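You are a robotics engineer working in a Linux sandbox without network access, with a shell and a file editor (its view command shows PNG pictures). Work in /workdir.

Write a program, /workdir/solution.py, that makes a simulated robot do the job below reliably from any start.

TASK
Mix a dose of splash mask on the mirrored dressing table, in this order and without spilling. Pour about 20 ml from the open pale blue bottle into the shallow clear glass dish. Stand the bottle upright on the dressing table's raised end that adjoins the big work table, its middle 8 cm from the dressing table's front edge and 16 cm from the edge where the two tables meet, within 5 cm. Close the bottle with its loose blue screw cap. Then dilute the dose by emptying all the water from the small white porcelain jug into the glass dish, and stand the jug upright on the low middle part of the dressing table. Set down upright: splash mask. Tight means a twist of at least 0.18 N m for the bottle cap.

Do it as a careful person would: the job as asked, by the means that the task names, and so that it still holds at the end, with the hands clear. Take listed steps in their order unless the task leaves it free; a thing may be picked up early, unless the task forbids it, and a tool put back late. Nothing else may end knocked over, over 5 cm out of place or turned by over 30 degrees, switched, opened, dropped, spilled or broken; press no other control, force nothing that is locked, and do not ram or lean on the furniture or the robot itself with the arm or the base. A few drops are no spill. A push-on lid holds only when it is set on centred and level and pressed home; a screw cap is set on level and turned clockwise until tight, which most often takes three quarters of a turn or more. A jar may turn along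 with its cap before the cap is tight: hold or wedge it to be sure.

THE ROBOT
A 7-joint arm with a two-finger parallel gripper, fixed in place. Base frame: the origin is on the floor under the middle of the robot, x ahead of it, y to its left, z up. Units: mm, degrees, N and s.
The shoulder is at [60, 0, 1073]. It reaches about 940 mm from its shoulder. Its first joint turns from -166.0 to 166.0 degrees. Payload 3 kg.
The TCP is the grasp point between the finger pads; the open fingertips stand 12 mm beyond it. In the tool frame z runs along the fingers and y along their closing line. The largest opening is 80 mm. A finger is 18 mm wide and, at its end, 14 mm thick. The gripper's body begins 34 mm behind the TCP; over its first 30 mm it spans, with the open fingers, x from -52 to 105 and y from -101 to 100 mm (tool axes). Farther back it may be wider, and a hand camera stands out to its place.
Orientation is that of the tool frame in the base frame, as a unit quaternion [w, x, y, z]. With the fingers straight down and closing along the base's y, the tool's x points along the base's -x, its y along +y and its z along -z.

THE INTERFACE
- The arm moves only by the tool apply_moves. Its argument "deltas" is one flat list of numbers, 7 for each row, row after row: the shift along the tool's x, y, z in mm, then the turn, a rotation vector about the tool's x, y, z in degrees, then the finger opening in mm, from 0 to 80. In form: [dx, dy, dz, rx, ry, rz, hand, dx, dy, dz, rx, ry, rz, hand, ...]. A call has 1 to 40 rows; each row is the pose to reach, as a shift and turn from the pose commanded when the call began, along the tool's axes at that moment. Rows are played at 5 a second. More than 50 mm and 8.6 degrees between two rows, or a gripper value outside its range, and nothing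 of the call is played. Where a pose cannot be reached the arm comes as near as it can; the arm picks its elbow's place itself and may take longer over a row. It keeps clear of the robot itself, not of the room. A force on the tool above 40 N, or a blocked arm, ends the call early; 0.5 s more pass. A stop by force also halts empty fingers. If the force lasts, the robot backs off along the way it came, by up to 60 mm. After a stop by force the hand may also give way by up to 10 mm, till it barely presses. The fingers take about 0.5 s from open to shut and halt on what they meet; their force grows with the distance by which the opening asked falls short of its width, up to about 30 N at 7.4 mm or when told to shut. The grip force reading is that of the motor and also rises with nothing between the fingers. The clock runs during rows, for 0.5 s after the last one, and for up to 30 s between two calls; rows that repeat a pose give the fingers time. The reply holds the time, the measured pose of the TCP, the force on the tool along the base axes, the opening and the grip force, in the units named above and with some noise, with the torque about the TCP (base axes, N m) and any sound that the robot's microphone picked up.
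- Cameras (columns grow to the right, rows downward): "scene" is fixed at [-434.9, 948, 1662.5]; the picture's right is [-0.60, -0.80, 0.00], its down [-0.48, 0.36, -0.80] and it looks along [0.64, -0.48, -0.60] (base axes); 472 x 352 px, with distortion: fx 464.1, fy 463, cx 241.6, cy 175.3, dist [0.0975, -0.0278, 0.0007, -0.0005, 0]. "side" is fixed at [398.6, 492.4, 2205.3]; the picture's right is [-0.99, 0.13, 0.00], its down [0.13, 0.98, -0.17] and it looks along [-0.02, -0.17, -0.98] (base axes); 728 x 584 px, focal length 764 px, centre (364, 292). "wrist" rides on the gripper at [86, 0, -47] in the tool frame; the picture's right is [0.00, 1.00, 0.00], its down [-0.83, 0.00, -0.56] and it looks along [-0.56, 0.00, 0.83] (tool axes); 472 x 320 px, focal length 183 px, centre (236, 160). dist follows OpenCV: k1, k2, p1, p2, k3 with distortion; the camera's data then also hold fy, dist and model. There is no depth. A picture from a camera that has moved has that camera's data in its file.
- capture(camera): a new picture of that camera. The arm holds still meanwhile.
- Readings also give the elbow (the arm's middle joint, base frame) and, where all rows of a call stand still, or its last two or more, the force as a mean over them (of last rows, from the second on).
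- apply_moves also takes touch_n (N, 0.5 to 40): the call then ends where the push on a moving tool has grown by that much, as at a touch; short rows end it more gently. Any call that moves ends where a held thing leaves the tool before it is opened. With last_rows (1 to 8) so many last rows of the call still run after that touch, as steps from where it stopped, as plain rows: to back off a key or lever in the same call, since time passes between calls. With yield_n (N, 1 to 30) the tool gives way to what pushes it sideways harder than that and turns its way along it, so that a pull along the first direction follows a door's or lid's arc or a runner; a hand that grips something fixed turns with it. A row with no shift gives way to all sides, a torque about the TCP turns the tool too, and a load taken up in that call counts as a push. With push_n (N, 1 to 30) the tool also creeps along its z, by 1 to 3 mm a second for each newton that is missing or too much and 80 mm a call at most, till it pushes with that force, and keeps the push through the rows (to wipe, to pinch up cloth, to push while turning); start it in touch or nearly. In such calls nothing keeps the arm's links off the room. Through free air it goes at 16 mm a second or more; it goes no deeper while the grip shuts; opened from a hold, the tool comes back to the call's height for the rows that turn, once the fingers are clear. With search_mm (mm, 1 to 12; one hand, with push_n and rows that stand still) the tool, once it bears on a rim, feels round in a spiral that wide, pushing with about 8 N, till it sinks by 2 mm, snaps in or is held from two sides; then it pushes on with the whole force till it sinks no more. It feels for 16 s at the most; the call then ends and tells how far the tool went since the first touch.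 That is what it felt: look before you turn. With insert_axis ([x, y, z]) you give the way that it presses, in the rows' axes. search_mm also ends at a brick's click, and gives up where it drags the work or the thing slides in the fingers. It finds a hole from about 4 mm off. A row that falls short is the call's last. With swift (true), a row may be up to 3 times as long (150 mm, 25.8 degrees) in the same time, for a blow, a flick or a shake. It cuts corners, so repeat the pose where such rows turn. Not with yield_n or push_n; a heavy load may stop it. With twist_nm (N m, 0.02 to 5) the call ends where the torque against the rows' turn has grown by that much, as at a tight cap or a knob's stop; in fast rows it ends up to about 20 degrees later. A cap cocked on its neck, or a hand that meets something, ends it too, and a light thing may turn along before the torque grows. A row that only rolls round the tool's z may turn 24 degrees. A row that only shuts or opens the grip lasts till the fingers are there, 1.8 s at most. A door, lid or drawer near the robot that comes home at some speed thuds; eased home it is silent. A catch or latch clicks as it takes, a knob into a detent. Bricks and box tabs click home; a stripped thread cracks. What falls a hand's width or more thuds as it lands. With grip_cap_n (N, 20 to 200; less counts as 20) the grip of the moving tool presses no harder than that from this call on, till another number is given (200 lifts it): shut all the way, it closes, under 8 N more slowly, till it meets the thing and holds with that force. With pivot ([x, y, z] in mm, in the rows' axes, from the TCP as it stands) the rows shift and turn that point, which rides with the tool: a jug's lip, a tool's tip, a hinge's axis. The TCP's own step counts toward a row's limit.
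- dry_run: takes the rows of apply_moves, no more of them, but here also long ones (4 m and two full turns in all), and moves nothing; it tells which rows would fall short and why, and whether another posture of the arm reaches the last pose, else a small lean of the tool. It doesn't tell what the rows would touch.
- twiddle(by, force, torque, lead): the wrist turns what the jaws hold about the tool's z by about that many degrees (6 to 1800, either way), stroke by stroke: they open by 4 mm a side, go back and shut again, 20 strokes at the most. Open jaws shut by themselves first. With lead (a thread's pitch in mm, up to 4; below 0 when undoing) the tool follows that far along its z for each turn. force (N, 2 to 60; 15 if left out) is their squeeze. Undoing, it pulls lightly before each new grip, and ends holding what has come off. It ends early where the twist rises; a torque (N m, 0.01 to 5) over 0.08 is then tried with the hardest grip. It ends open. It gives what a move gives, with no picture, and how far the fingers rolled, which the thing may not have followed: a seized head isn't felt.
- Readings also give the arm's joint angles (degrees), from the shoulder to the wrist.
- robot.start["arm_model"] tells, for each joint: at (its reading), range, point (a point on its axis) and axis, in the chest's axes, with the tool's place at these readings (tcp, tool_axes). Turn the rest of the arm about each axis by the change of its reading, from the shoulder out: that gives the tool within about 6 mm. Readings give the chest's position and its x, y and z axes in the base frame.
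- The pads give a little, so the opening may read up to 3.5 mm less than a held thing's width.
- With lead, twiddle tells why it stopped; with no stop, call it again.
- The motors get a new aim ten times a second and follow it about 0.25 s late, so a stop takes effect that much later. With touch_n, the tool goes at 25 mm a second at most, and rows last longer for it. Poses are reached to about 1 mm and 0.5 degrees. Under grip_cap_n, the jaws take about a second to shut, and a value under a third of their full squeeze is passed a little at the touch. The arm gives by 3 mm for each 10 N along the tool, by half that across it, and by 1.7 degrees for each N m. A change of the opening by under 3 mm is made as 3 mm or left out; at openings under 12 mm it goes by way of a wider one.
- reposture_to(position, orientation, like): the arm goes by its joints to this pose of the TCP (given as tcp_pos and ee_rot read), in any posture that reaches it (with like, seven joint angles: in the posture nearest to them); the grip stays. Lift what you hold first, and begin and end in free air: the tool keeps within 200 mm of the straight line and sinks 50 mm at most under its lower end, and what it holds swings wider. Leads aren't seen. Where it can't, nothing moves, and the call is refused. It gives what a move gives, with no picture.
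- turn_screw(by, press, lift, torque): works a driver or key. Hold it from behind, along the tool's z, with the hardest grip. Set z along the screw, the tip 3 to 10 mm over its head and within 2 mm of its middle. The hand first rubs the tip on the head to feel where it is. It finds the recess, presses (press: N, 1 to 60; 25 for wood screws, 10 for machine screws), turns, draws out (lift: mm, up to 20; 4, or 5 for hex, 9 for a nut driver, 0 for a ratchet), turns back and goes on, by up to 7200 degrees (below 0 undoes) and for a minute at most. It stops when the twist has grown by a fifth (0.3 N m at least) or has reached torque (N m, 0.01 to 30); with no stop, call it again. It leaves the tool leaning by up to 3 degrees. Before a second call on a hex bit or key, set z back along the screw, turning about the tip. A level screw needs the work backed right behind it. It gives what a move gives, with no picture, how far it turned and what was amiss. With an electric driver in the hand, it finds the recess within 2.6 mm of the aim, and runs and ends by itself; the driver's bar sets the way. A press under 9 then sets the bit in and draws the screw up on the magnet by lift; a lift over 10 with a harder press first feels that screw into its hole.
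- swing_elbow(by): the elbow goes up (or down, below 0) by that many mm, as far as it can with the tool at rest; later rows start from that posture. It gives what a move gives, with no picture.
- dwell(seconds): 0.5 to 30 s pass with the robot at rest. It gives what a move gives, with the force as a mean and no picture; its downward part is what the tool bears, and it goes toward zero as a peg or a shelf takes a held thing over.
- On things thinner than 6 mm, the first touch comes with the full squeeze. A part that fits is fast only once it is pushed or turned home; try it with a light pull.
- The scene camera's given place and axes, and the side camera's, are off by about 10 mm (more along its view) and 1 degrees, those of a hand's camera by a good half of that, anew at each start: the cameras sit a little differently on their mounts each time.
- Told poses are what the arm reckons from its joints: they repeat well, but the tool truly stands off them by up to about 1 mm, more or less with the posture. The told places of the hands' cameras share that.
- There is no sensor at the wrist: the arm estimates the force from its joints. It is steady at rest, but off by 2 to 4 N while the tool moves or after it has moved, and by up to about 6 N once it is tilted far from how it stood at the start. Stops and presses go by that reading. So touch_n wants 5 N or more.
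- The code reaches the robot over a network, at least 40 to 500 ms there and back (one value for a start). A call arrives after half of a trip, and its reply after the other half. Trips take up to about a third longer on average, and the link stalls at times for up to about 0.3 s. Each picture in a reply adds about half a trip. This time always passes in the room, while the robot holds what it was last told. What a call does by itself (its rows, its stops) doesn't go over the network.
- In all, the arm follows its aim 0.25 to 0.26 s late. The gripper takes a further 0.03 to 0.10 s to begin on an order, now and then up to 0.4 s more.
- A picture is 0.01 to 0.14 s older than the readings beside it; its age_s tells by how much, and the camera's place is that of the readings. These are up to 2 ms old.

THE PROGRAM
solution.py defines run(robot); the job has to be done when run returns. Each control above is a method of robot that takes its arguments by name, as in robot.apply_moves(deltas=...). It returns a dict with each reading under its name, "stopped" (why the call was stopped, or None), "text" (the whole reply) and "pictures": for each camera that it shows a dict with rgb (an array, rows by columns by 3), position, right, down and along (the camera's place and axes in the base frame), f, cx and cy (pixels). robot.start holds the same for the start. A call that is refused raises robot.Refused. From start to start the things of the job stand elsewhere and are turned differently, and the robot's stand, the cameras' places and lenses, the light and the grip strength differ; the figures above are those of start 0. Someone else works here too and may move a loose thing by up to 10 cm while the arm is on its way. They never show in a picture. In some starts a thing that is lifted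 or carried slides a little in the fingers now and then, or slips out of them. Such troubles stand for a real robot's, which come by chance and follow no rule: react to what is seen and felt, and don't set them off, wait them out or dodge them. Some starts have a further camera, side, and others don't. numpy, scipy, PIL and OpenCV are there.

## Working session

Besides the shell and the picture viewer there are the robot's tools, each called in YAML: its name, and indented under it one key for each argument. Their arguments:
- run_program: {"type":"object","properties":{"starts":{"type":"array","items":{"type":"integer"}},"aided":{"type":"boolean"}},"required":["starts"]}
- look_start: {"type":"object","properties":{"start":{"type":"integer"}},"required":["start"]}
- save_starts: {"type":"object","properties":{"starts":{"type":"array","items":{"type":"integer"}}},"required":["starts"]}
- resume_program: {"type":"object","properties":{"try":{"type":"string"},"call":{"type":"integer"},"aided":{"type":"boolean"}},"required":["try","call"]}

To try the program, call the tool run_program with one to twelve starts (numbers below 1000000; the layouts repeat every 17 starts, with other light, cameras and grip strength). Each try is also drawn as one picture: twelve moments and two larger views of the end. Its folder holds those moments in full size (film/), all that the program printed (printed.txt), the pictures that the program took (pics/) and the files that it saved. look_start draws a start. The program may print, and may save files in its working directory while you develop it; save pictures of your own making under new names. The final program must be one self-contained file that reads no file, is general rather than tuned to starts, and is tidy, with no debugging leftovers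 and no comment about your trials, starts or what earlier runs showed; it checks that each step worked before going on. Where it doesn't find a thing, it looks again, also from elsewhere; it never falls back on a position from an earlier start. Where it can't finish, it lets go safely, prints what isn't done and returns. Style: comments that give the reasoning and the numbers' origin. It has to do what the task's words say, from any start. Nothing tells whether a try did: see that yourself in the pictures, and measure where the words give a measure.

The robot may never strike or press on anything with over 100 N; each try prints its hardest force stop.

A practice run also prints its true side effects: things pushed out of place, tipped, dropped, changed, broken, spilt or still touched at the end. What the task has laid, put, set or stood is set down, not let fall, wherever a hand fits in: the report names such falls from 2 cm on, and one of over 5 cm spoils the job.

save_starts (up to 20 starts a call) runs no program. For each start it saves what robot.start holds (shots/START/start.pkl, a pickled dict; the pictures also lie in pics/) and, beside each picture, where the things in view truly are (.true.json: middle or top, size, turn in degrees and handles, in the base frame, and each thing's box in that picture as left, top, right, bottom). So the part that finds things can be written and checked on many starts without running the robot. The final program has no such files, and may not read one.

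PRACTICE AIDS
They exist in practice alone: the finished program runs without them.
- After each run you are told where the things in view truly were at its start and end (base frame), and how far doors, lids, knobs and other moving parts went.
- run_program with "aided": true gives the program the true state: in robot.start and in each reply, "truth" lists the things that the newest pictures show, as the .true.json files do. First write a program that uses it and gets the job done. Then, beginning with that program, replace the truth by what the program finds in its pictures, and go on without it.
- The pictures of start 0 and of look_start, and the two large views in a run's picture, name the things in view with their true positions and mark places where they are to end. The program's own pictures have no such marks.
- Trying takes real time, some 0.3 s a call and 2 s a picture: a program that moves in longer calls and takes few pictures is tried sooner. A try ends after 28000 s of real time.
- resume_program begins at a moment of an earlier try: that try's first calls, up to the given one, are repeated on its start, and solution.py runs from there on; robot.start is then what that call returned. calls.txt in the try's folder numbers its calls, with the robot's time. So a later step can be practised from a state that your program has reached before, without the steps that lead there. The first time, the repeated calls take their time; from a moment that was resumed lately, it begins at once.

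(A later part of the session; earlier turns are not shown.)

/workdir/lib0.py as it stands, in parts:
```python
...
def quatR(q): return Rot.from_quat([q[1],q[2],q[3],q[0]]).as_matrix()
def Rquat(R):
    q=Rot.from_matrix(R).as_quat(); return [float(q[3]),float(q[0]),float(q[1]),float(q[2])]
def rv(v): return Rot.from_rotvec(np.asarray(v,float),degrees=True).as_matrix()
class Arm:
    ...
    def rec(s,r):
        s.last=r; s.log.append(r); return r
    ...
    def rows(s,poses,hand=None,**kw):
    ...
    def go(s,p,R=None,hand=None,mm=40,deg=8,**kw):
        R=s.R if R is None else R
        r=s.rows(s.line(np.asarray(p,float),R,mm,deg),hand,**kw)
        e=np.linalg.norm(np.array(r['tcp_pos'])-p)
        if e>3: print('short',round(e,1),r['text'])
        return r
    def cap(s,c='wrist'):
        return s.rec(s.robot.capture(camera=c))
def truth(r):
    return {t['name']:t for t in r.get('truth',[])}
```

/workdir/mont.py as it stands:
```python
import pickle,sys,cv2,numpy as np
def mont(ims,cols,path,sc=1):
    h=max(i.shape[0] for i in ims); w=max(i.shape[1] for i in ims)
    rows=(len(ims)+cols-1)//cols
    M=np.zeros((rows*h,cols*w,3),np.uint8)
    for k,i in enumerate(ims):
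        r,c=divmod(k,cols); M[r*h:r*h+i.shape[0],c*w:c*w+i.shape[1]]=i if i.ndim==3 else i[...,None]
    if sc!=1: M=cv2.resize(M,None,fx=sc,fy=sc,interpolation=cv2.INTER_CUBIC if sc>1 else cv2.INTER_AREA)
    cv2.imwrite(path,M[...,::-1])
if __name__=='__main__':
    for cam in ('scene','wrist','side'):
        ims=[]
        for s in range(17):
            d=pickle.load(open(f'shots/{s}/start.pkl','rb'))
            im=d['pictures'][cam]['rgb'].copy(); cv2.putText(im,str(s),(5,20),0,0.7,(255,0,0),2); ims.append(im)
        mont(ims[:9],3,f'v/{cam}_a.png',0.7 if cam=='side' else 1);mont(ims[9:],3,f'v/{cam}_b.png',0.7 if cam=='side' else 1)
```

View /workdir/v/a.png

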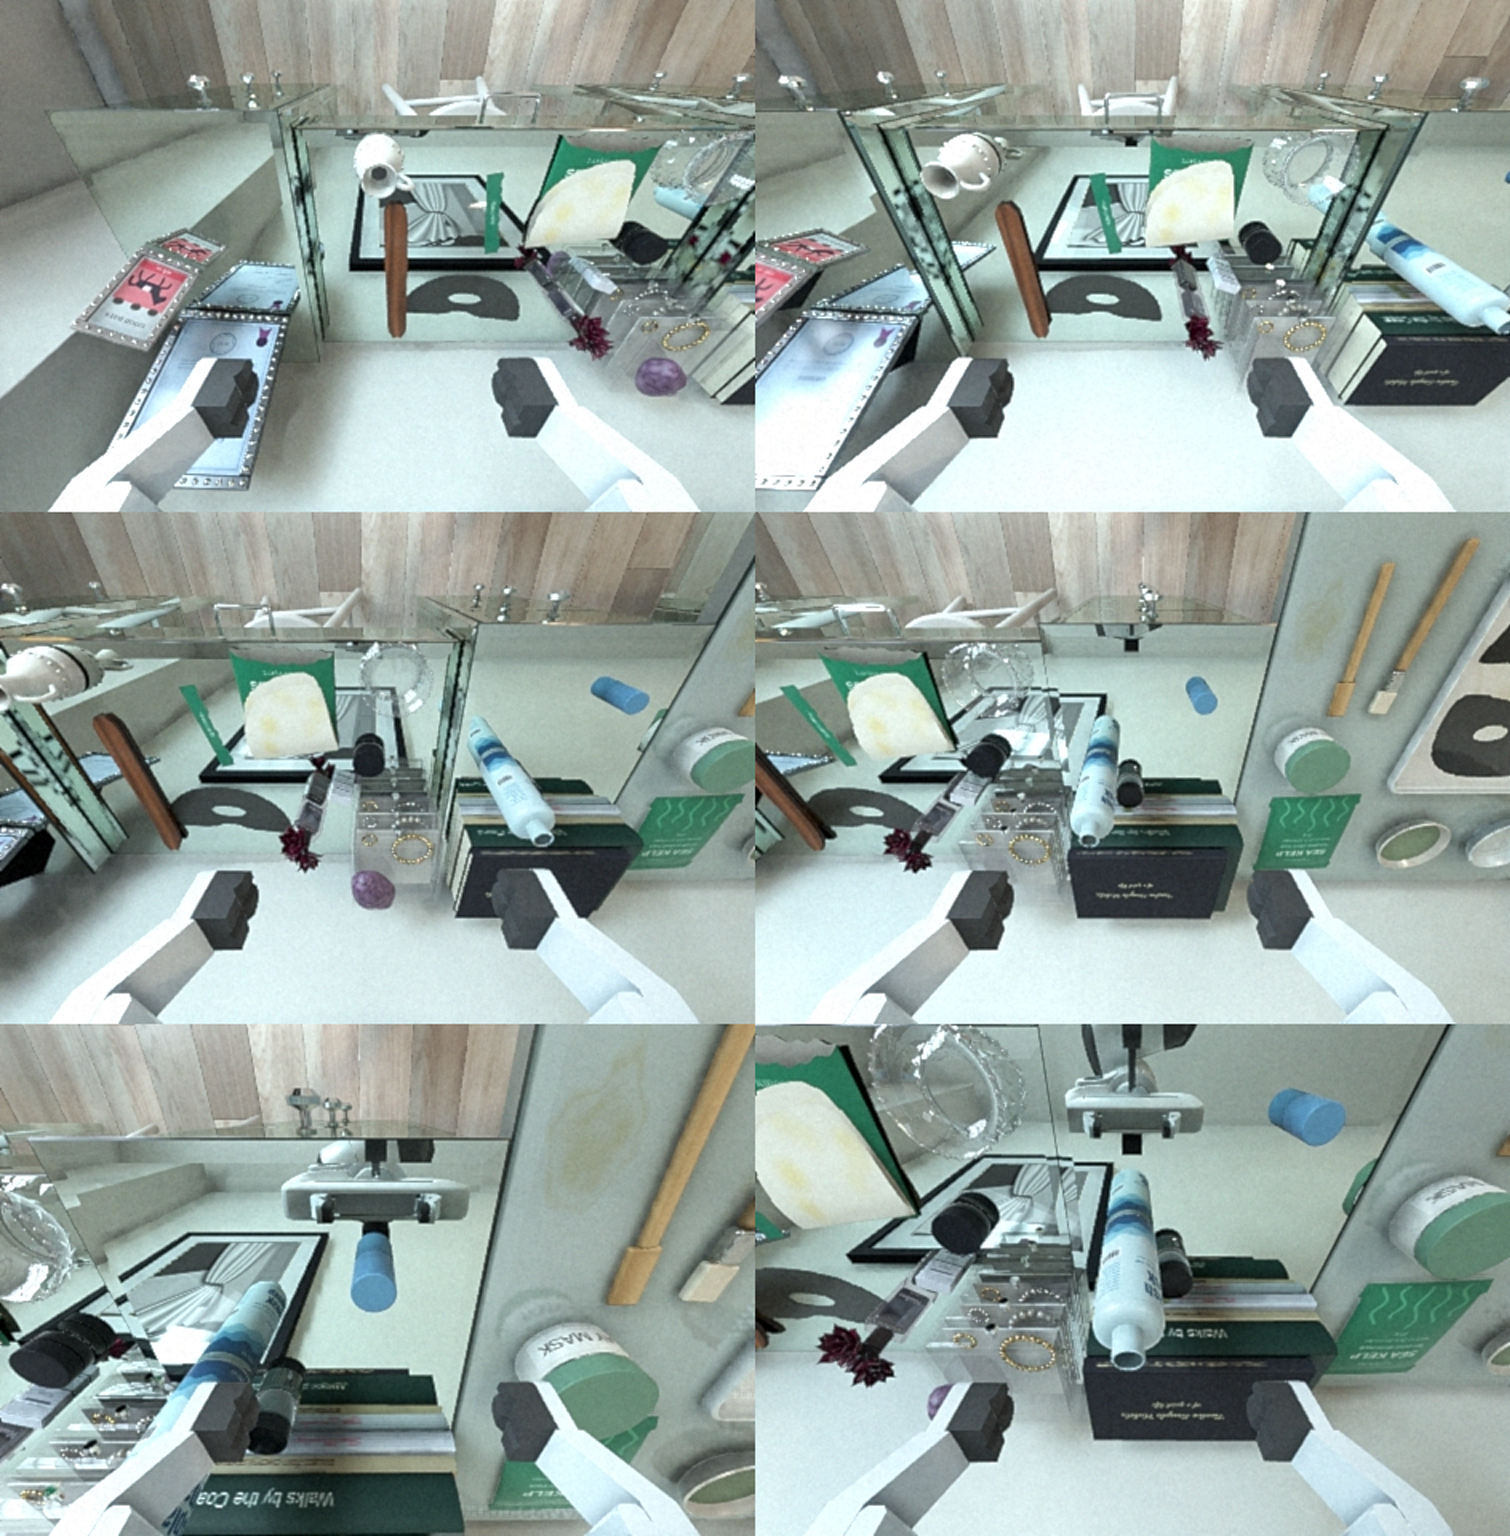

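View /workdir/v/b.png

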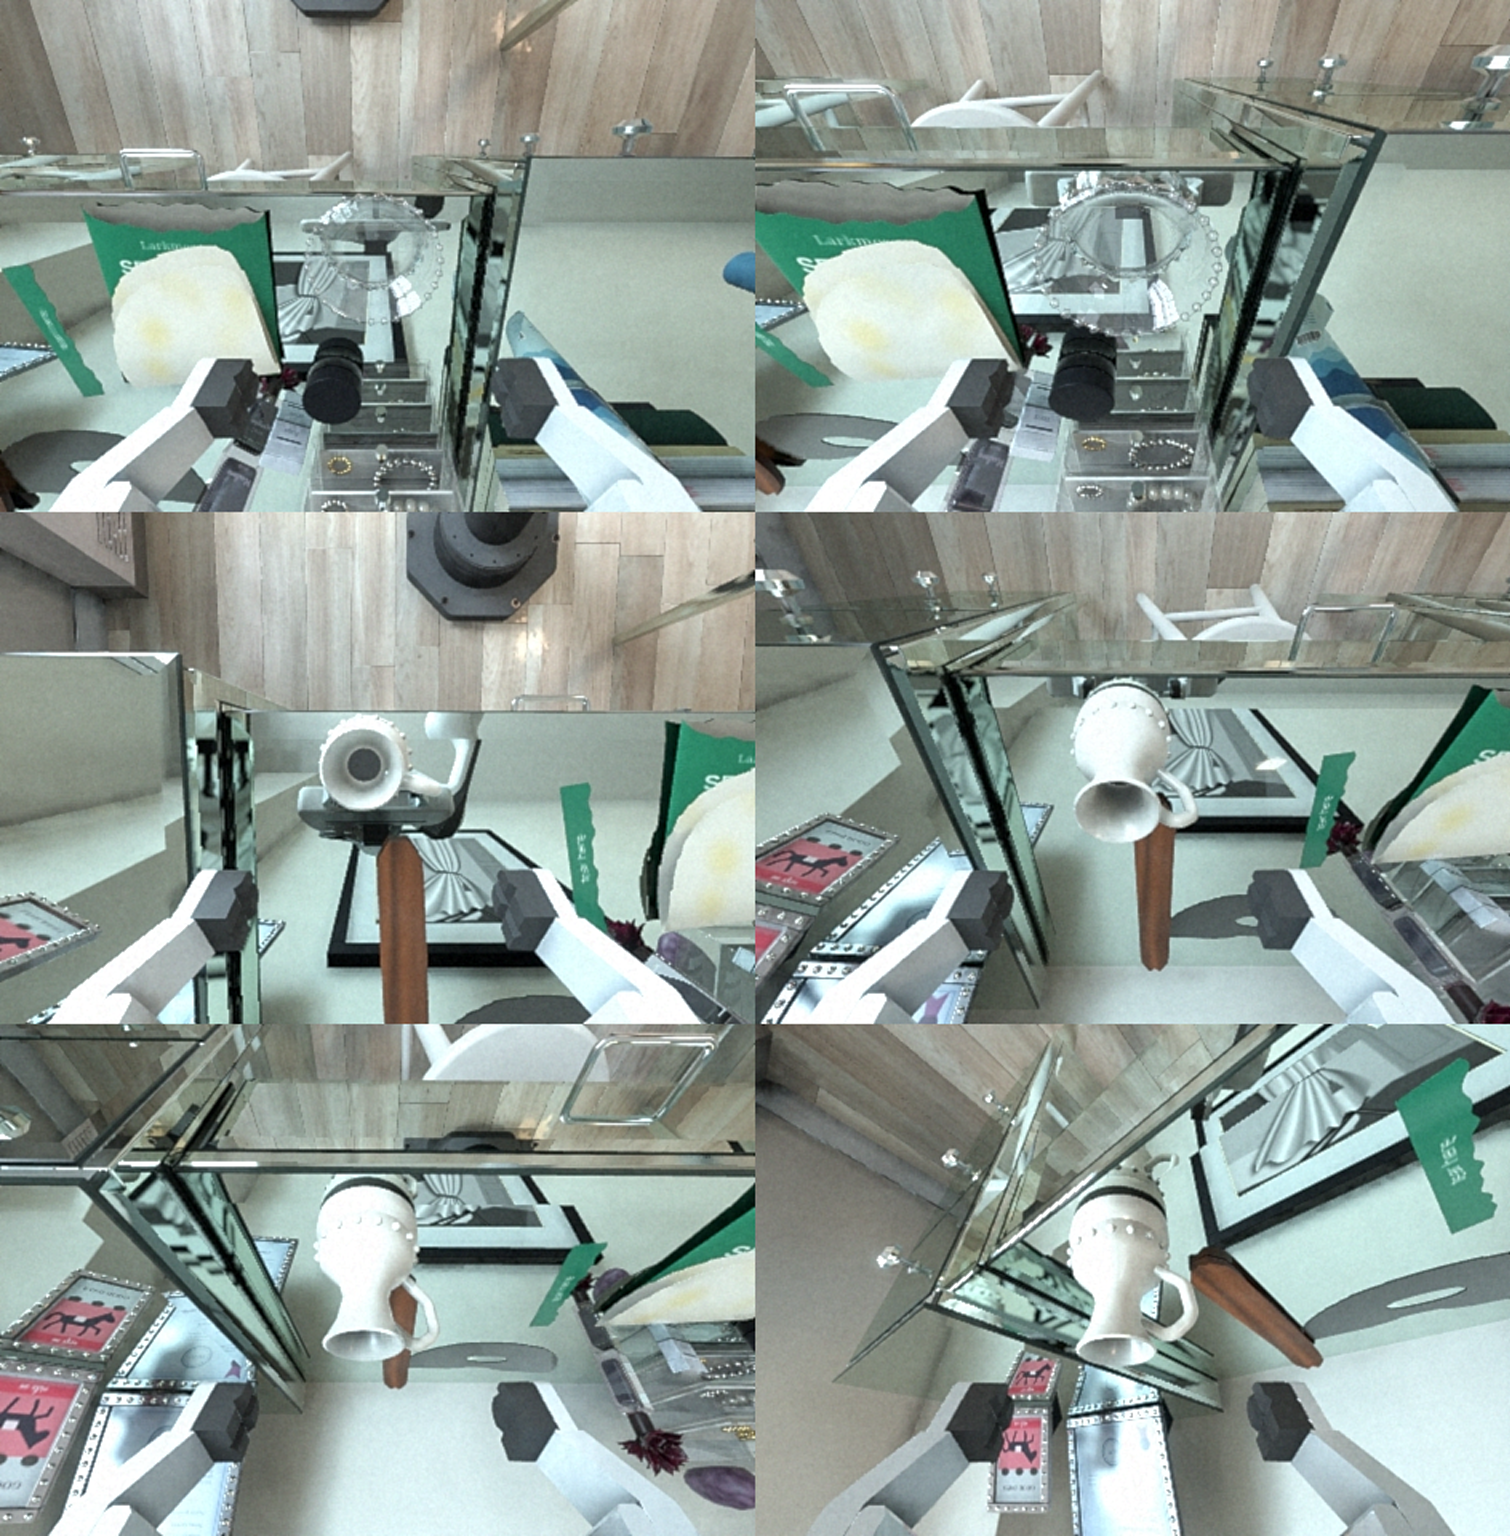

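```bash
cd /workdir; cat > kin.py <<'E'
import numpy as np
from lib0 import *
def axrot(a,t):
    c,s=np.cos(t),np.sin(t); x,y,z=a; C=1-c
    return np.array([[c+x*x*C,x*y*C-z*s,x*z*C+y*s],[y*x*C+z*s,c+y*y*C,y*z*C-x*s],[z*x*C-y*s,z*y*C+x*s,c+z*z*C]])
def rotvec(R):
    v=0.5*np.array([R[2,1]-R[1,2],R[0,2]-R[2,0],R[1,0]-R[0,1]]); s=np.linalg.norm(v); c=(np.trace(R)-1)/2
    if s<1e-6 and c>0: return v
    if s<1e-3 and c<0: return Rot.from_matrix(R).as_rotvec()
    return v*np.arctan2(s,c)/s
class Kin:
    def __init__(s,st):
        m=st['arm_model']; c=np.array(st['chest position'])
        s.q0=np.array(m['at']); s.lo,s.hi=np.array(m['range']).T
        s.pt=np.array(m['point'])+c; s.ax=np.array(m['axis']); s.ax/=np.linalg.norm(s.ax,axis=1)[:,None]
        s.tcp=np.array(m['tcp'])+c; s.tR=np.array(m['tool_axes']).T
    def fk(s,q):
        R=np.eye(3); t=np.zeros(3); P=[];A=[]
        for i in range(7):
            P.append(R@s.pt[i]+t); A.append(R@s.ax[i])
            Q=axrot(s.ax[i],np.radians(q[i]-s.q0[i])); t=t+R@(s.pt[i]-Q@s.pt[i]); R=R@Q
        return R@s.tcp+t,R@s.tR,np.array(P),np.array(A)
    def ik(s,p,R,q,it=60,m=3,ns=0.3):
        q=np.array(q,float); mid=(s.lo+s.hi)/2; half=(s.hi-s.lo)/2
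        for k in range(it):
            t,Q,P,A=s.fk(q); e=np.r_[(p-t)/300,rotvec(R@Q.T)]
            n=np.linalg.norm(e)
            if n<1e-3 and k>it*0.5*(ns>0): break
            J=np.vstack([np.cross(A,t-P).T/300,A.T])
            Ji=J.T@np.linalg.inv(J@J.T+1e-3*np.eye(6))
            dq=Ji@(e*min(1,0.4/max(n,1e-9)))
            u=(q-mid)/half
            if k<it-8: dq+=(np.eye(7)-Ji@J)@(-ns*u**7)
            q=np.clip(q+np.degrees(dq),s.lo+m,s.hi-m)
        t,Q,_,_=s.fk(q)
        return q,np.linalg.norm(p-t)+5*np.degrees(np.linalg.norm(rotvec(R@Q.T)))
    def margin(s,q): return np.minimum(q-s.lo,s.hi-q).min()
def toolR(az,pitch,roll=0):
    # approach along azimuth az, pitched down by pitch, camera up
    return rv([0,0,az])@rv([0,pitch,0])@np.array([[0,0,1.],[0,-1,0],[1,0,0]])@rv([0,0,roll])
E
cat > t1.py <<'E'
from kin import *
st=pickle.load(open('shots/4/start.pkl','rb')); K=Kin(st)
log=pickle.load(open('runs/004_start4/log.pkl','rb'))
print(log[1].keys(), log[0].keys())
for r in log[::4]:
    if 'joint angles' in r:
        p,R,_,_=K.fk(r['joint angles']); print(np.round(p-r['tcp_pos'],1),np.round(np.degrees(rotvec(R.T@quatR(r['ee_rot']))),2))
rng=np.random.default_rng(0)
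for name,p in (('bottle',[735,230,880]),('dish',[580,94,860]),('jug',[629,-320,815])):
  for az in (-40,-20,0,20,40,60):
    for pitch in (0,15,30):
        sols=[]
        for k in range(12):
            q0=rng.uniform(K.lo*0.8,K.hi*0.8); q0[0]=rng.uniform(-60,90); q0[1]=rng.uniform(0,70); q0[2]=rng.uniform(-60,60); q0[3]=100
            q,e=K.ik(np.array(p,float),toolR(az,pitch),q0)
            if e<2: sols.append((K.margin(q),q))
        sols.sort(key=lambda x:-x[0]); out=[]
        for m,q in sols:
            if all(np.abs(q-o).max()>50 for o in out): out.append(q)
        print(name,az,pitch,[(int(K.margin(q)),np.round(q).astype(int).tolist(),int(K.fk(q)[2][3][2])) for q in out[:2]])
E
python3 t1.py
```

```text
dict_keys(['stopped', 'text', 'taken', 'truth', 'pictures']) dict_keys(['stopped', 'text', 'clock', 'tcp_pos', 'ee_rot', 'force', 'ft_torque', 'opening', 'grasp_force', 'joint angles', 'elbow', "joints allow a turn about the tool's z of", 'chest position', 'chest axes', 'truth', 'pictures'])
[-0.5 -0.3  0.4] [0.03 0.02 0.  ]
[ 0.  -0.4  0.4] [ 0.07  0.06 -0.13]
[-0.  -0.7 -0.2] [-0.06 -0.07  0.01]
[ 0.1 -0.2  1. ] [ 0.03  0.07 -0.02]
[ 0.3  1.1 -0.1] [0.11 0.03 0.12]
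[0.1 0.1 0.3] [0.   0.01 0.03]
bottle -40 0 [(49, [29, 49, 7, 96, -107, 84, -35], 1216), (37, [69, 62, -46, 96, -73, 54, -35], 1170)]
bottle -40 15 [(55, [32, 44, -1, 97, -95, 66, -40], 1244), (32, [77, 66, -59, 100, -47, 32, -53], 1162)]
bottle -40 30 [(58, [31, 40, -4, 98, -81, 52, -50], 1262), (32, [78, 66, -62, 104, -15, 22, -82], 1165)]
bottle -20 0 [(49, [59, 49, -33, 105, -112, 54, -16], 1226)]
bottle -20 15 [(53, [51, 42, -28, 105, -110, 41, -26], 1258), (34, [-2, 43, 33, 109, -130, 68, -40], 1255)]
bottle -20 30 [(60, [41, 38, -21, 104, -99, 29, -42], 1274), (27, [79, 69, -65, 113, -5, -5, -99], 1153)]
bottle 0 0 [(29, [80, 70, -61, 107, -135, 36, 26], 1146)]
bottle 0 15 [(18, [62, 47, -44, 106, -146, 30, 8], 1243)]
bottle 0 30 [(28, [21, 35, -2, 104, -136, 23, -31], 1283), (24, [-27, 50, 52, 109, -140, 44, -60], 1237)]
bottle 20 0 [(7, [-45, 77, 65, 112, 157, 50, -52], 1110), (3, [79, 70, -61, 113, -161, 55, 47], 1142)]
bottle 20 15 []
bottle 20 30 [(10, [-42, 67, 64, 106, -153, 30, -82], 1163), (9, [71, 55, -55, 105, 154, 27, 66], 1213)]
bottle 40 0 [(30, [-36, 60, 53, 108, 133, 42, -14], 1189)]
bottle 40 15 [(22, [-17, 43, 35, 107, 141, 33, 2], 1259)]
bottle 40 30 [(32, [18, 35, 0, 104, 132, 25, 34], 1284), (19, [-45, 79, 66, 98, -138, 9, -119], 1099)]
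bottle 60 0 [(50, [-19, 49, 30, 104, 110, 57, 19], 1228)]
bottle 60 15 [(55, [-9, 41, 22, 105, 108, 45, 29], 1261), (3, [-32, 81, 51, 78, -123, -30, -137], 1069)]
bottle 60 30 [(54, [-18, 44, 39, 104, 86, 21, 44], 1256), (52, [36, 39, -26, 105, 111, 51, 50], 1271)]
dish -40 0 [(40, [76, 44, -44, 133, -93, 60, -9], 1260), (39, [22, 32, 9, 135, -111, 89, -14], 1298)]
dish -40 15 [(38, [76, 36, -49, 135, -95, 46, -15], 1296), (36, [7, 25, 20, 137, -111, 76, -21], 1325)]
dish -40 30 [(37, [49, 21, -28, 136, -98, 43, -26], 1341), (36, [-11, 22, 33, 137, -107, 61, -31], 1339)]
dish -20 0 [(30, [29, 28, -3, 144, -133, 83, -5], 1314), (7, [-68, 92, 58, 147, 155, 103, -75], 1019)]
dish -20 15 [(33, [79, 36, -54, 140, -128, 42, 6], 1299), (28, [10, 20, 11, 144, -135, 66, -14], 1341)]
dish -20 30 [(33, [36, 17, -19, 140, -130, 39, -17], 1351), (32, [-22, 20, 38, 142, -132, 51, -29], 1347)]
dish 0 0 [(17, [80, 46, -51, 146, -146, 69, 28], 1254), (13, [-76, 82, 59, 148, 151, 75, -66], 1077)]
dish 0 15 [(4, [86, 44, -61, 144, -159, 48, 32], 1272)]
dish 0 30 [(4, [-50, 28, 57, 143, -159, 45, -34], 1330)]
dish 20 0 [(23, [-76, 69, 61, 144, 140, 54, -46], 1149), (12, [95, 79, -59, 148, -152, 76, 64], 1089)]
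dish 20 15 [(3, [-70, 51, 64, 144, 160, 46, -40], 1244)]
dish 20 30 [(4, [75, 32, -61, 144, 160, 46, 38], 1319)]
dish 40 0 [(30, [-8, 28, 3, 144, 134, 83, 5], 1315), (7, [88, 90, -58, 147, -156, 103, 74], 1027)]
dish 40 15 [(33, [-58, 36, 54, 140, 129, 43, -6], 1300), (26, [22, 21, -22, 145, 137, 68, 17], 1339)]
dish 40 30 [(33, [-26, 19, 29, 139, 131, 36, 14], 1349)]
dish 60 0 [(40, [-59, 46, 47, 134, 92, 57, 8], 1252), (34, [105, -65, -117, 134, 79, 37, 10], 1174)]
dish 60 15 [(38, [-69, 51, 64, 136, 87, 30, 14], 1243), (36, [10, 25, -17, 137, 111, 74, 21], 1326)]
dish 60 30 [(37, [114, -45, -112, 136, 84, 16, 25], 1274), (37, [-40, 24, 40, 136, 97, 38, 25], 1335)]
jug -40 0 [(23, [36, 73, -56, 118, -141, 51, 38], 1118), (8, [-97, 85, 59, 122, 156, 70, -60], 1057)]
jug -40 15 [(5, [19, 50, -43, 118, -159, 43, 23], 1228), (4, [-143, -72, 120, 116, -160, 34, 51], 1129)]
jug -40 30 [(4, [-33, 35, 4, 114, -160, 31, -15], 1282)]
jug -20 0 [(12, [-73, 52, 37, 121, 152, 66, -19], 1212), (8, [38, 84, -59, 122, -155, 69, 58], 1063)]
jug -20 15 [(3, [-76, 49, 42, 119, 161, 45, -23], 1232)]
jug -20 30 [(5, [17, 49, -46, 117, 159, 41, 46], 1238)]
jug 0 0 [(33, [-62, 47, 21, 117, 130, 67, 3], 1230), (3, [34, 95, -62, 122, -161, 92, 69], 1008)]
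jug 0 15 [(38, [-85, 57, 50, 113, 125, 30, -8], 1200), (30, [87, -68, -120, 110, 124, 21, -18], 1151)]
jug 0 30 [(36, [-69, 45, 38, 110, 127, 20, 7], 1250), (7, [-95, 82, 68, 123, 18, -26, 79], 1086)]
jug 20 0 [(43, [-32, 49, -14, 110, 121, 88, 24], 1217), (31, [-90, 68, 51, 108, 82, 44, 16], 1143)]
jug 20 15 [(56, [-49, 43, 7, 111, 106, 60, 25], 1250)]
jug 20 30 [(52, [-12, 42, -29, 112, 112, 62, 39], 1257)]
jug 40 0 [(43, [-47, 55, -1, 95, 93, 89, 30], 1184)]
jug 40 15 [(50, [-38, 49, -9, 99, 91, 79, 33], 1219), (34, [-86, 65, 49, 102, 47, 45, 45], 1160)]
jug 40 30 [(55, [-31, 44, -13, 102, 85, 67, 39], 1244), (36, [-88, 63, 54, 107, 27, 32, 62], 1174)]
jug 60 0 [(32, [-44, 66, -7, 74, 81, 105, 38], 1125)]
jug 60 15 [(41, [-44, 58, -4, 82, 71, 91, 38], 1172)]
jug 60 30 [(48, [-39, 51, -5, 88, 64, 78, 40], 1210), (30, [-84, 68, 53, 92, 10, 56, 66], 1143)]
```

```bash
cd /workdir; cat > build.sh <<'E'
#!/bin/bash
# usage: build.sh files...
cat "$@" | grep -vE '^from (lib0|kin|lib1) import' > solution.py
E
chmod +x build.sh; cat > e2.py <<'E'
def brief(r): return ' '.join(f"{k}={r[k]}" for k in ('clock','tcp_pos','force','ft_torque','opening','grasp_force','joint angles') if k in r)+' '+str(r['stopped'])
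def run(robot):
    a=Arm(robot); T=truth(robot.start); K=Kin(robot.start)
    top=T['dressing table top']; o=np.array(top['top']); o[2]=0; TR=rv([0,0,top['yaw']]); az0=top['yaw']+180
    az0=(az0+180)%360-180
    def W(x,y,z): return o+TR@np.array([x,y,z])
    b=np.array(T['splash mask bottle']['centre']); d=np.array(T['crystal dish']['centre'])
    az=az0-22; R=toolR(az,10); f=rv([0,0,az])@[1,0,0]
    g=np.array([b[0],b[1],880.])
    p=g-f*90+[0,0,160]
    q,e=K.ik(p,R,[az0+40,40,-20,105,-110,45,-26]); print(q,e)
    r=a.rec(robot.reposture_to(position=list(p),orientation=Rquat(R),like=list(q))); print(r['text']); a.p,a.R=p,R
    a.cap('scene'); a.cap('side'); a.cap()
    print(brief(a.go(g-f*90))); a.cap()
    print(brief(a.go(g,mm=20))); a.cap()
    print(brief(a.rows([(a.p,a.R)]*5,hand=0))); a.cap()
    print(brief(a.rec(robot.dwell(seconds=2))))
    print(brief(a.go(g+[0,0,60],mm=15))); a.cap()
    print(brief(a.rec(robot.dwell(seconds=2))))
    lip=R.T@(np.array([0,0,54.])+f*9)
    side=rv([0,0,az])@[0,1,0]
    def pose(t,h):
        Q=rv(side*t)@R
        return np.array([d[0],d[1],h])-f*8-Q@lip,Q
    print(brief(a.go(*pose(0,994),mm=20)))
    for t,h in ((20,960),(40,900),(50,870),(55,860)):
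        print(t,brief(a.go(*pose(t,h),mm=15,deg=3)))
    for t in range(58,92,2):
        h=np.interp(t,[55,70,90],[860,830,820])
        a.go(*pose(t,h),deg=1); a.cap()
        print(t,brief(a.rec(robot.dwell(seconds=1.5)))); r=a.cap(); print(truth(r).get('crystal dish'),truth(r).get('splash mask bottle'))
    a.cap('scene'); a.cap('side')
    for t,h in ((70,835),(55,860),(40,900),(0,994)):
        print(t,brief(a.go(*pose(t,h),mm=15,deg=5)))
    a.cap()
    pickle.dump(a.log,open('log.pkl','wb'))
E
./build.sh lib0.py kin.py e2.py
```

```text
(no output)
```

run_program:
  starts: [4]
  aided: true

```text
start 4: the program ran to its end; ended at 99 s after 94 calls; force stops 0; side effects: splash bottle is still touched; picture: runs/005_start4/film.png
truly, at the start (base frame, mm): splash mask bottle middle [735.0, 230.0, 867.0], turned -150.0 degrees; crystal dish middle [632.0, 94.0, 770.0], turned -158.0 degrees; dressing table book end top [650.0, 300.0, 800.0], turned 180.0 degrees; small porcelain jug middle [629.0, -320.0, 795.0], turned -108.0 degrees; dressing table top top [760.0, -130.0, 754.0], turned 180.0 degrees; bottle cap middle [640.0, 350.0, 815.0], turned 180.0 degrees; bamboo stirrer middle [591.0, 510.0, 803.0], turned 3.0 degrees; mask brush middle [580.0, 565.0, 804.0], turned -4.0 degrees; jar lid middle [715.0, 490.0, 839.0], turned -90.0 degrees; clay mask jar middle [715.0, 490.0, 821.0], turned -90.0 degrees; jar lid middle [766.0, 268.0, 829.0], turned -90.0 degrees; small glass jar middle [766.0, 268.0, 816.0], turned -90.0 degrees
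truly, at the end (base frame, mm): splash mask bottle middle [617.0, 101.0, 927.0], turned -150.0 degrees; crystal dish middle [632.0, 94.0, 770.0], turned -158.0 degrees; dressing table book end top [650.0, 300.0, 800.0], turned 180.0 degrees; small porcelain jug middle [629.0, -320.0, 795.0], turned -108.0 degrees; dressing table top top [760.0, -130.0, 754.0], turned 180.0 degrees; jar lid middle [749.0, 60.0, 774.0], turned -90.0 degrees; black jar middle [749.0, 60.0, 766.0], turned -90.0 degrees; torn mask sachet middle [670.0, -45.0, 758.0], its own corners [[740.0, -110.0, 757.0], [744.0, 15.0, 757.0], [603.0, 19.0, 760.0], [597.0, -105.0, 759.0]], 100% lying open; used backing paper middle [694.0, -49.0, 763.0], its own corners [[631.0, -7.0, 764.0], [645.0, -5.0, 764.0], [683.0, -101.0, 765.0], [668.0, -103.0, 761.0]], 58% lying open; jar lid middle [766.0, 268.0, 829.0], turned -90.0 degrees; gold beaded ring middle [840.0, 62.0, 837.0], turned 180.0 degrees; small glass jar middle [766.0, 268.0, 816.0], turned -90.0 degrees; floss case lid middle [808.0, 17.0, 783.0], turned to -0.0 degrees (shut 0.0, open 115.0); gold bead bracelet middle [859.0, 123.0, 839.0], turned -140.0 degrees; silver beaded ring middle [840.0, 62.0, 801.0], turned 180.0 degrees; flower stopper middle [841.0, -34.0, 851.0], turned -128.0 degrees
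truly, parts that move: book cover turns from 0 (shut) to 175 (open) degrees: -0 at the start, -0 to -0 on the way, -0 at the end; dressing table top left drawer slides from 0 (shut) to 273 (open) mm: 0 at the start, 0 to 0 on the way, 0 at the end; jewelry box top drawer slides from 0 (shut) to 95 (open) mm: 0 at the start, 0 to 0 on the way, 0 at the end; floss case lid turns from 0 (shut) to 115 (open) degrees: -0 at the start, -0 to -0 on the way, -0 at the end

{'name': 'crystal dish', 'centre': [632.0, 94.0, 770.0], 'size': [88.0, 86.0, 31.0], 'yaw': -158.0, 'tilt': 0, 'foot_top_z': [754.0, 785.0]} {'name': 'splash mask bottle', 'centre': [562.0, 123.0, 824.0], 'size': [44.0, 44.0, 134.0], 'yaw': -117.0, 'tilt': 84, 'foot_top_z': [786.0, 862.0]}
86 clock=82.9 tcp_pos=[574.0, 118.1, 827.5] force=[0.2, 0.7, -0.9] ft_torque=[-0.06, 0.24, 0.1] opening=40.9 grasp_force=20.7 joint angles=[-9.1, 23.8, 20.6, 128.2, -8.7, 34.6, -140.6] None
{'name': 'crystal dish', 'centre': [632.0, 94.0, 770.0], 'size': [88.0, 86.0, 31.0], 'yaw': -158.0, 'tilt': 0, 'foot_top_z': [754.0, 785.0]} {'name': 'splash mask bottle', 'centre': [562.0, 123.0, 826.0], 'size': [44.0, 44.0, 134.0], 'yaw': -115.0, 'tilt': 86, 'foot_top_z': [790.0, 862.0]}
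88 clock=86.9 tcp_pos=[574.7, 117.5, 828.1] force=[1.4, 0.3, -1.1] ft_torque=[-0.19, 0.37, 0.03] opening=40.9 grasp_force=21.0 joint angles=[-9.7, 24.4, 21.1, 126.7, -7.6, 37.3, -141.7] None
{'name': 'crystal dish', 'centre': [632.0, 94.0, 770.0], 'size': [88.0, 86.0, 31.0], 'yaw': -158.0, 'tilt': 0, 'foot_top_z': [754.0, 785.0]} {'name': 'splash mask bottle', 'centre': [563.0, 123.0, 827.0], 'size': [44.0, 44.0, 134.0], 'yaw': -114.0, 'tilt': 88, 'foot_top_z': [793.0, 861.0]}
90 clock=90.8 tcp_pos=[574.3, 117.3, 829.0] force=[1.5, 0.2, -1.0] ft_torque=[-0.06, 0.46, 0.33] opening=40.9 grasp_force=20.7 joint angles=[-10.5, 24.9, 21.8, 125.5, -6.2, 39.8, -142.8] None
{'name': 'crystal dish', 'centre': [632.0, 94.0, 770.0], 'size': [88.0, 86.0, 31.0], 'yaw': -158.0, 'tilt': 0, 'foot_top_z': [754.0, 785.0]} {'name': 'splash mask bottle', 'centre': [562.0, 122.0, 828.0], 'size': [44.0, 44.0, 134.0], 'yaw': -112.0, 'tilt': 90, 'foot_top_z': [797.0, 860.0]}
70 clock=93.2 tcp_pos=[574.9, 117.0, 825.1] force=[0.8, -0.7, 0.7] ft_torque=[0.18, 0.21, 0.14] opening=40.9 grasp_force=20.8 joint angles=[2.7, 20.9, 8.1, 135.5, -28.4, 17.2, -121.3] None
55 clock=94.4 tcp_pos=[578.5, 115.8, 836.4] force=[0.4, 0.2, 0.3] ft_torque=[-0.01, 0.24, -0.08] opening=40.9 grasp_force=20.9 joint angles=[28.8, 20.7, -20.3, 136.2, -63.7, 6.9, -84.6] None
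40 clock=95.9 tcp_pos=[585.8, 112.6, 864.2] force=[1.0, 0.0, 0.3] ft_torque=[0.1, 0.28, -0.12] opening=40.9 grasp_force=21.0 joint angles=[44.2, 19.5, -33.8, 133.2, -102.7, 12.4, -43.7] None
0 clock=98.4 tcp_pos=[616.2, 100.9, 940.0] force=[1.6, 0.6, -0.6] ft_torque=[0.14, 0.21, 0.14] opening=40.9 grasp_force=20.5 joint angles=[52.3, 15.0, -31.1, 139.9, -128.0, 56.3, -16.2] None
```

```bash
cd /workdir; grep -v "^{" runs/005_start4/printed.txt | cut -c1-230 | head -42; ls runs/005_start4/pics | grep png | tr '\n' ' '; python3 -c "
import cv2,glob
from mont import mont
f=sorted(glob.glob('runs/005_start4/pics/*wrist.png'))
ims=[cv2.imread(x)[...,::-1] for x in f]
print(len(ims))
mont(ims[1:6]+ims[-1:],3,'v/a.png',1);mont([i[40:240,136:336] for i in ims[6:-1]],7,'v/b.png',1.1)"
```

```text
[  55.34662698   14.86216592  -20.97616904  121.98769322 -104.72196716
   56.52440679  -41.0541351 ] 0.007869445517825115
clock: 3.3
tcp_pos: [651.7, 263.3, 1039.5]
ee_rot: [0.122, 0.753, -0.145, 0.631]
force: [1.1, 0.8, 1.0]
ft_torque: [0.02, 0.39, 0.22]
opening: 80.0
grasp_force: 0.1
joint angles: [53.0, 14.6, -18.5, 122.1, -105.2, 56.8, -41.2]
elbow: [175.0, 108.1, 1359.3]
chest position: [-0.0, 0.1, 1073.1]
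chest axes: [[1.0, 0.0, 0.0], [0.0, 1.0, 0.0], [0.0, 0.0, 1.0]]
clock=5.5 tcp_pos=[651.9, 263.8, 880.6] force=[0.7, 1.4, 1.7] ft_torque=[0.2, 0.31, 0.25] opening=80.0 grasp_force=0.0 joint angles=[52.9, 35.0, -17.5, 117.2, -108.5, 59.0, -23.6] None
clock=7.3 tcp_pos=[735.1, 229.7, 879.9] force=[1.4, 0.9, 1.3] ft_torque=[-0.02, 0.44, 0.12] opening=80.0 grasp_force=0.0 joint angles=[45.4, 41.7, -19.6, 105.4, -112.4, 51.3, -25.5] None
clock=9.5 tcp_pos=[734.9, 229.6, 879.8] force=[1.6, 1.0, 1.1] ft_torque=[-0.04, 0.4, 0.05] opening=40.9 grasp_force=20.6 joint angles=[45.4, 41.7, -19.6, 105.5, -112.5, 51.3, -25.5] None
clock=12.4 tcp_pos=[734.9, 229.6, 879.8] force=[1.5, 1.0, 1.1] ft_torque=[-0.05, 0.4, 0.06] opening=40.9 grasp_force=20.7 joint angles=[45.4, 41.7, -19.6, 105.5, -112.5, 51.3, -25.5] None
clock=13.8 tcp_pos=[734.6, 230.0, 939.5] force=[0.9, 1.0, -0.2] ft_torque=[0.03, 0.39, 0.28] opening=40.9 grasp_force=20.8 joint angles=[45.9, 34.2, -20.4, 108.3, -111.4, 49.8, -30.9] None
clock=16.8 tcp_pos=[734.6, 230.2, 939.7] force=[1.0, 1.0, -0.1] ft_torque=[0.03, 0.35, 0.27] opening=40.9 grasp_force=21.0 joint angles=[45.9, 34.2, -20.4, 108.2, -111.4, 49.9, -30.8] None
clock=19.2 tcp_pos=[616.0, 100.5, 940.3] force=[1.0, 1.0, 0.7] ft_torque=[0.31, 0.44, 0.1] opening=40.9 grasp_force=20.9 joint angles=[46.7, 14.0, -25.6, 140.1, -128.4, 57.0, -17.1] None
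20 clock=21.3 tcp_pos=[599.9, 107.1, 912.4] force=[0.5, 0.7, -0.1] ft_torque=[-0.07, 0.32, 0.34] opening=40.9 grasp_force=21.0 joint angles=[42.6, 12.3, -26.1, 137.4, -119.6, 34.9, -28.3] None
40 clock=23.3 tcp_pos=[585.8, 112.8, 864.4] force=[0.9, 0.6, 0.3] ft_torque=[0.06, 0.35, 0.3] opening=40.9 grasp_force=20.8 joint angles=[37.5, 18.1, -26.8, 133.5, -103.5, 14.6, -44.2] None
50 clock=24.8 tcp_pos=[581.3, 114.6, 842.0] force=[0.8, 0.6, 0.7] ft_torque=[-0.01, 0.22, 0.21] opening=40.9 grasp_force=21.2 joint angles=[35.0, 21.3, -26.8, 134.3, -79.9, 6.9, -67.8] None
55 clock=25.9 tcp_pos=[579.2, 115.8, 836.8] force=[0.8, 0.2, -0.3] ft_torque=[-0.12, 0.44, 0.27] opening=40.9 grasp_force=21.0 joint angles=[28.5, 20.7, -20.2, 136.1, -64.4, 6.8, -84.2] None
58 clock=29.8 tcp_pos=[577.3, 116.1, 832.9] force=[1.3, -0.3, -0.4] ft_torque=[-0.04, 0.24, 0.2] opening=40.9 grasp_force=20.4 joint angles=[23.5, 20.5, -14.8, 136.8, -56.0, 7.6, -93.0] None
60 clock=33.5 tcp_pos=[577.2, 116.1, 830.8] force=[1.1, 0.9, -0.4] ft_torque=[-0.12, 0.2, 0.28] opening=40.9 grasp_force=21.2 joint angles=[19.4, 20.4, -10.3, 137.0, -49.8, 8.8, -99.5] None
62 clock=37.4 tcp_pos=[576.8, 116.2, 828.3] force=[1.2, 1.1, 0.2] ft_torque=[-0.16, 0.4, 0.26] opening=40.9 grasp_force=20.9 joint angles=[16.2, 20.5, -6.8, 137.0, -45.1, 10.0, -104.0] None
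64 clock=41.1 tcp_pos=[576.3, 116.9, 826.4] force=[0.8, 0.7, -1.0] ft_torque=[-0.04, 0.16, 0.26] opening=40.9 grasp_force=20.5 joint angles=[12.4, 20.6, -2.5, 136.8, -39.7, 11.7, -109.5] None
66 clock=44.9 tcp_pos=[576.0, 116.5, 824.5] force=[0.6, 0.8, -0.4] ft_torque=[-0.05, 0.09, 0.21] opening=40.9 grasp_force=21.2 joint angles=[9.4, 20.8, 0.8, 136.5, -35.7, 12.9, -113.6] None
68 clock=48.8 tcp_pos=[575.4, 116.8, 822.4] force=[0.6, 0.1, -0.3] ft_torque=[0.14, 0.35, 0.15] opening=40.9 grasp_force=21.2 joint angles=[6.7, 21.2, 3.8, 135.9, -32.0, 14.9, -117.4] None
70 clock=52.5 tcp_pos=[574.5, 117.4, 820.1] force=[1.3, 0.5, -0.1] ft_torque=[-0.23, 0.26, 0.35] opening=40.9 grasp_force=20.8 joint angles=[4.4, 21.6, 6.3, 135.5, -28.9, 16.1, -120.4] None
72 clock=56.4 tcp_pos=[574.7, 117.4, 821.1] force=[0.6, 0.2, 0.1] ft_torque=[0.04, 0.14, 0.26] opening=40.9 grasp_force=21.2 joint angles=[1.6, 21.7, 9.5, 134.9, -25.0, 18.5, -124.4] None
74 clock=60.1 tcp_pos=[574.3, 117.4, 821.7] force=[0.6, 0.5, -0.6] ft_torque=[-0.17, 0.2, 0.13] opening=40.9 grasp_force=21.2 joint angles=[-0.6, 21.8, 11.8, 134.2, -21.9, 20.5, -127.5] None
76 clock=63.9 tcp_pos=[574.1, 117.4, 822.3] force=[0.2, 0.6, -0.5] ft_torque=[-0.25, 0.15, -0.01] opening=40.9 grasp_force=20.6 joint angles=[-2.8, 22.0, 14.1, 133.4, -18.8, 22.8, -130.6] None
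78 clock=67.8 tcp_pos=[574.2, 117.5, 823.6] force=[0.4, -0.1, -1.1] ft_torque=[-0.11, 0.12, 0.04] opening=40.9 grasp_force=21.0 joint angles=[-4.2, 22.3, 15.7, 132.3, -16.6, 25.5, -132.8] None
80 clock=71.5 tcp_pos=[574.4, 117.3, 824.5] force=[0.0, -0.1, -0.9] ft_torque=[-0.13, 0.08, 0.17] opening=40.9 grasp_force=21.0 joint angles=[-5.6, 22.6, 17.2, 131.3, -14.4, 27.7, -135.1] None
82 clock=75.5 tcp_pos=[573.8, 117.6, 825.4] force=[-0.3, -0.1, -1.0] ft_torque=[-0.03, 0.29, 0.08] opening=40.9 grasp_force=21.2 joint angles=[-7.0, 22.9, 18.5, 130.6, -12.3, 29.6, -137.1] None
84 clock=79.2 tcp_pos=[573.9, 117.8, 826.3] force=[0.1, -0.3, -0.9] ft_torque=[-0.05, 0.12, 0.17] opening=40.9 grasp_force=20.4 joint angles=[-8.1, 23.4, 19.6, 129.3, -10.4, 32.2, -139.0] None
86 clock=82.9 tcp_pos=[574.0, 118.1, 827.5] force=[0.2, 0.7, -0.9] ft_torque=[-0.06, 0.24, 0.1] opening=40.9 grasp_force=20.7 joint angles=[-9.1, 23.8, 20.6, 128.2, -8.7, 34.6, -140.6] None
88 clock=86.9 tcp_pos=[574.7, 117.5, 828.1] force=[1.4, 0.3, -1.1] ft_torque=[-0.19, 0.37, 0.03] opening=40.9 grasp_force=21.0 joint angles=[-9.7, 24.4, 21.1, 126.7, -7.6, 37.3, -141.7] None
90 clock=90.8 tcp_pos=[574.3, 117.3, 829.0] force=[1.5, 0.2, -1.0] ft_torque=[-0.06, 0.46, 0.33] opening=40.9 grasp_force=20.7 joint angles=[-10.5, 24.9, 21.8, 125.5, -6.2, 39.8, -142.8] None
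70 clock=93.2 tcp_pos=[574.9, 117.0, 825.1] force=[0.8, -0.7, 0.7] ft_torque=[0.18, 0.21, 0.14] opening=40.9 grasp_force=20.8 joint angles=[2.7, 20.9, 8.1, 135.5, -28.4, 17.2, -121.3] None
000_scene.png 000_side.png 000_wrist.png 002_scene.png 003_side.png 004_wrist.png 006_wrist.png 008_wrist.png 011_wrist.png 014_wrist.png 024_wrist.png 027_wrist.png 029_wrist.png 031_wrist.png 034_wrist.png 036_wrist.png 038_wrist.png 041_wrist.png 043_wrist.png 045_wrist.png 048_wrist.png 050_wrist.png 052_wrist.png 055_wrist.png 057_wrist.png 059_wrist.png 062_wrist.png 064_wrist.png 066_wrist.png 069_wrist.png 071_wrist.png 073_wrist.png 076_wrist.png 078_wrist.png 080_wrist.png 083_wrist.png 085_wrist.png 087_wrist.png 090_wrist.png 092_wrist.png 094_wrist.png 097_wrist.png 099_wrist.png 101_wrist.png 102_scene.png 103_side.png 109_wrist.png 41
```

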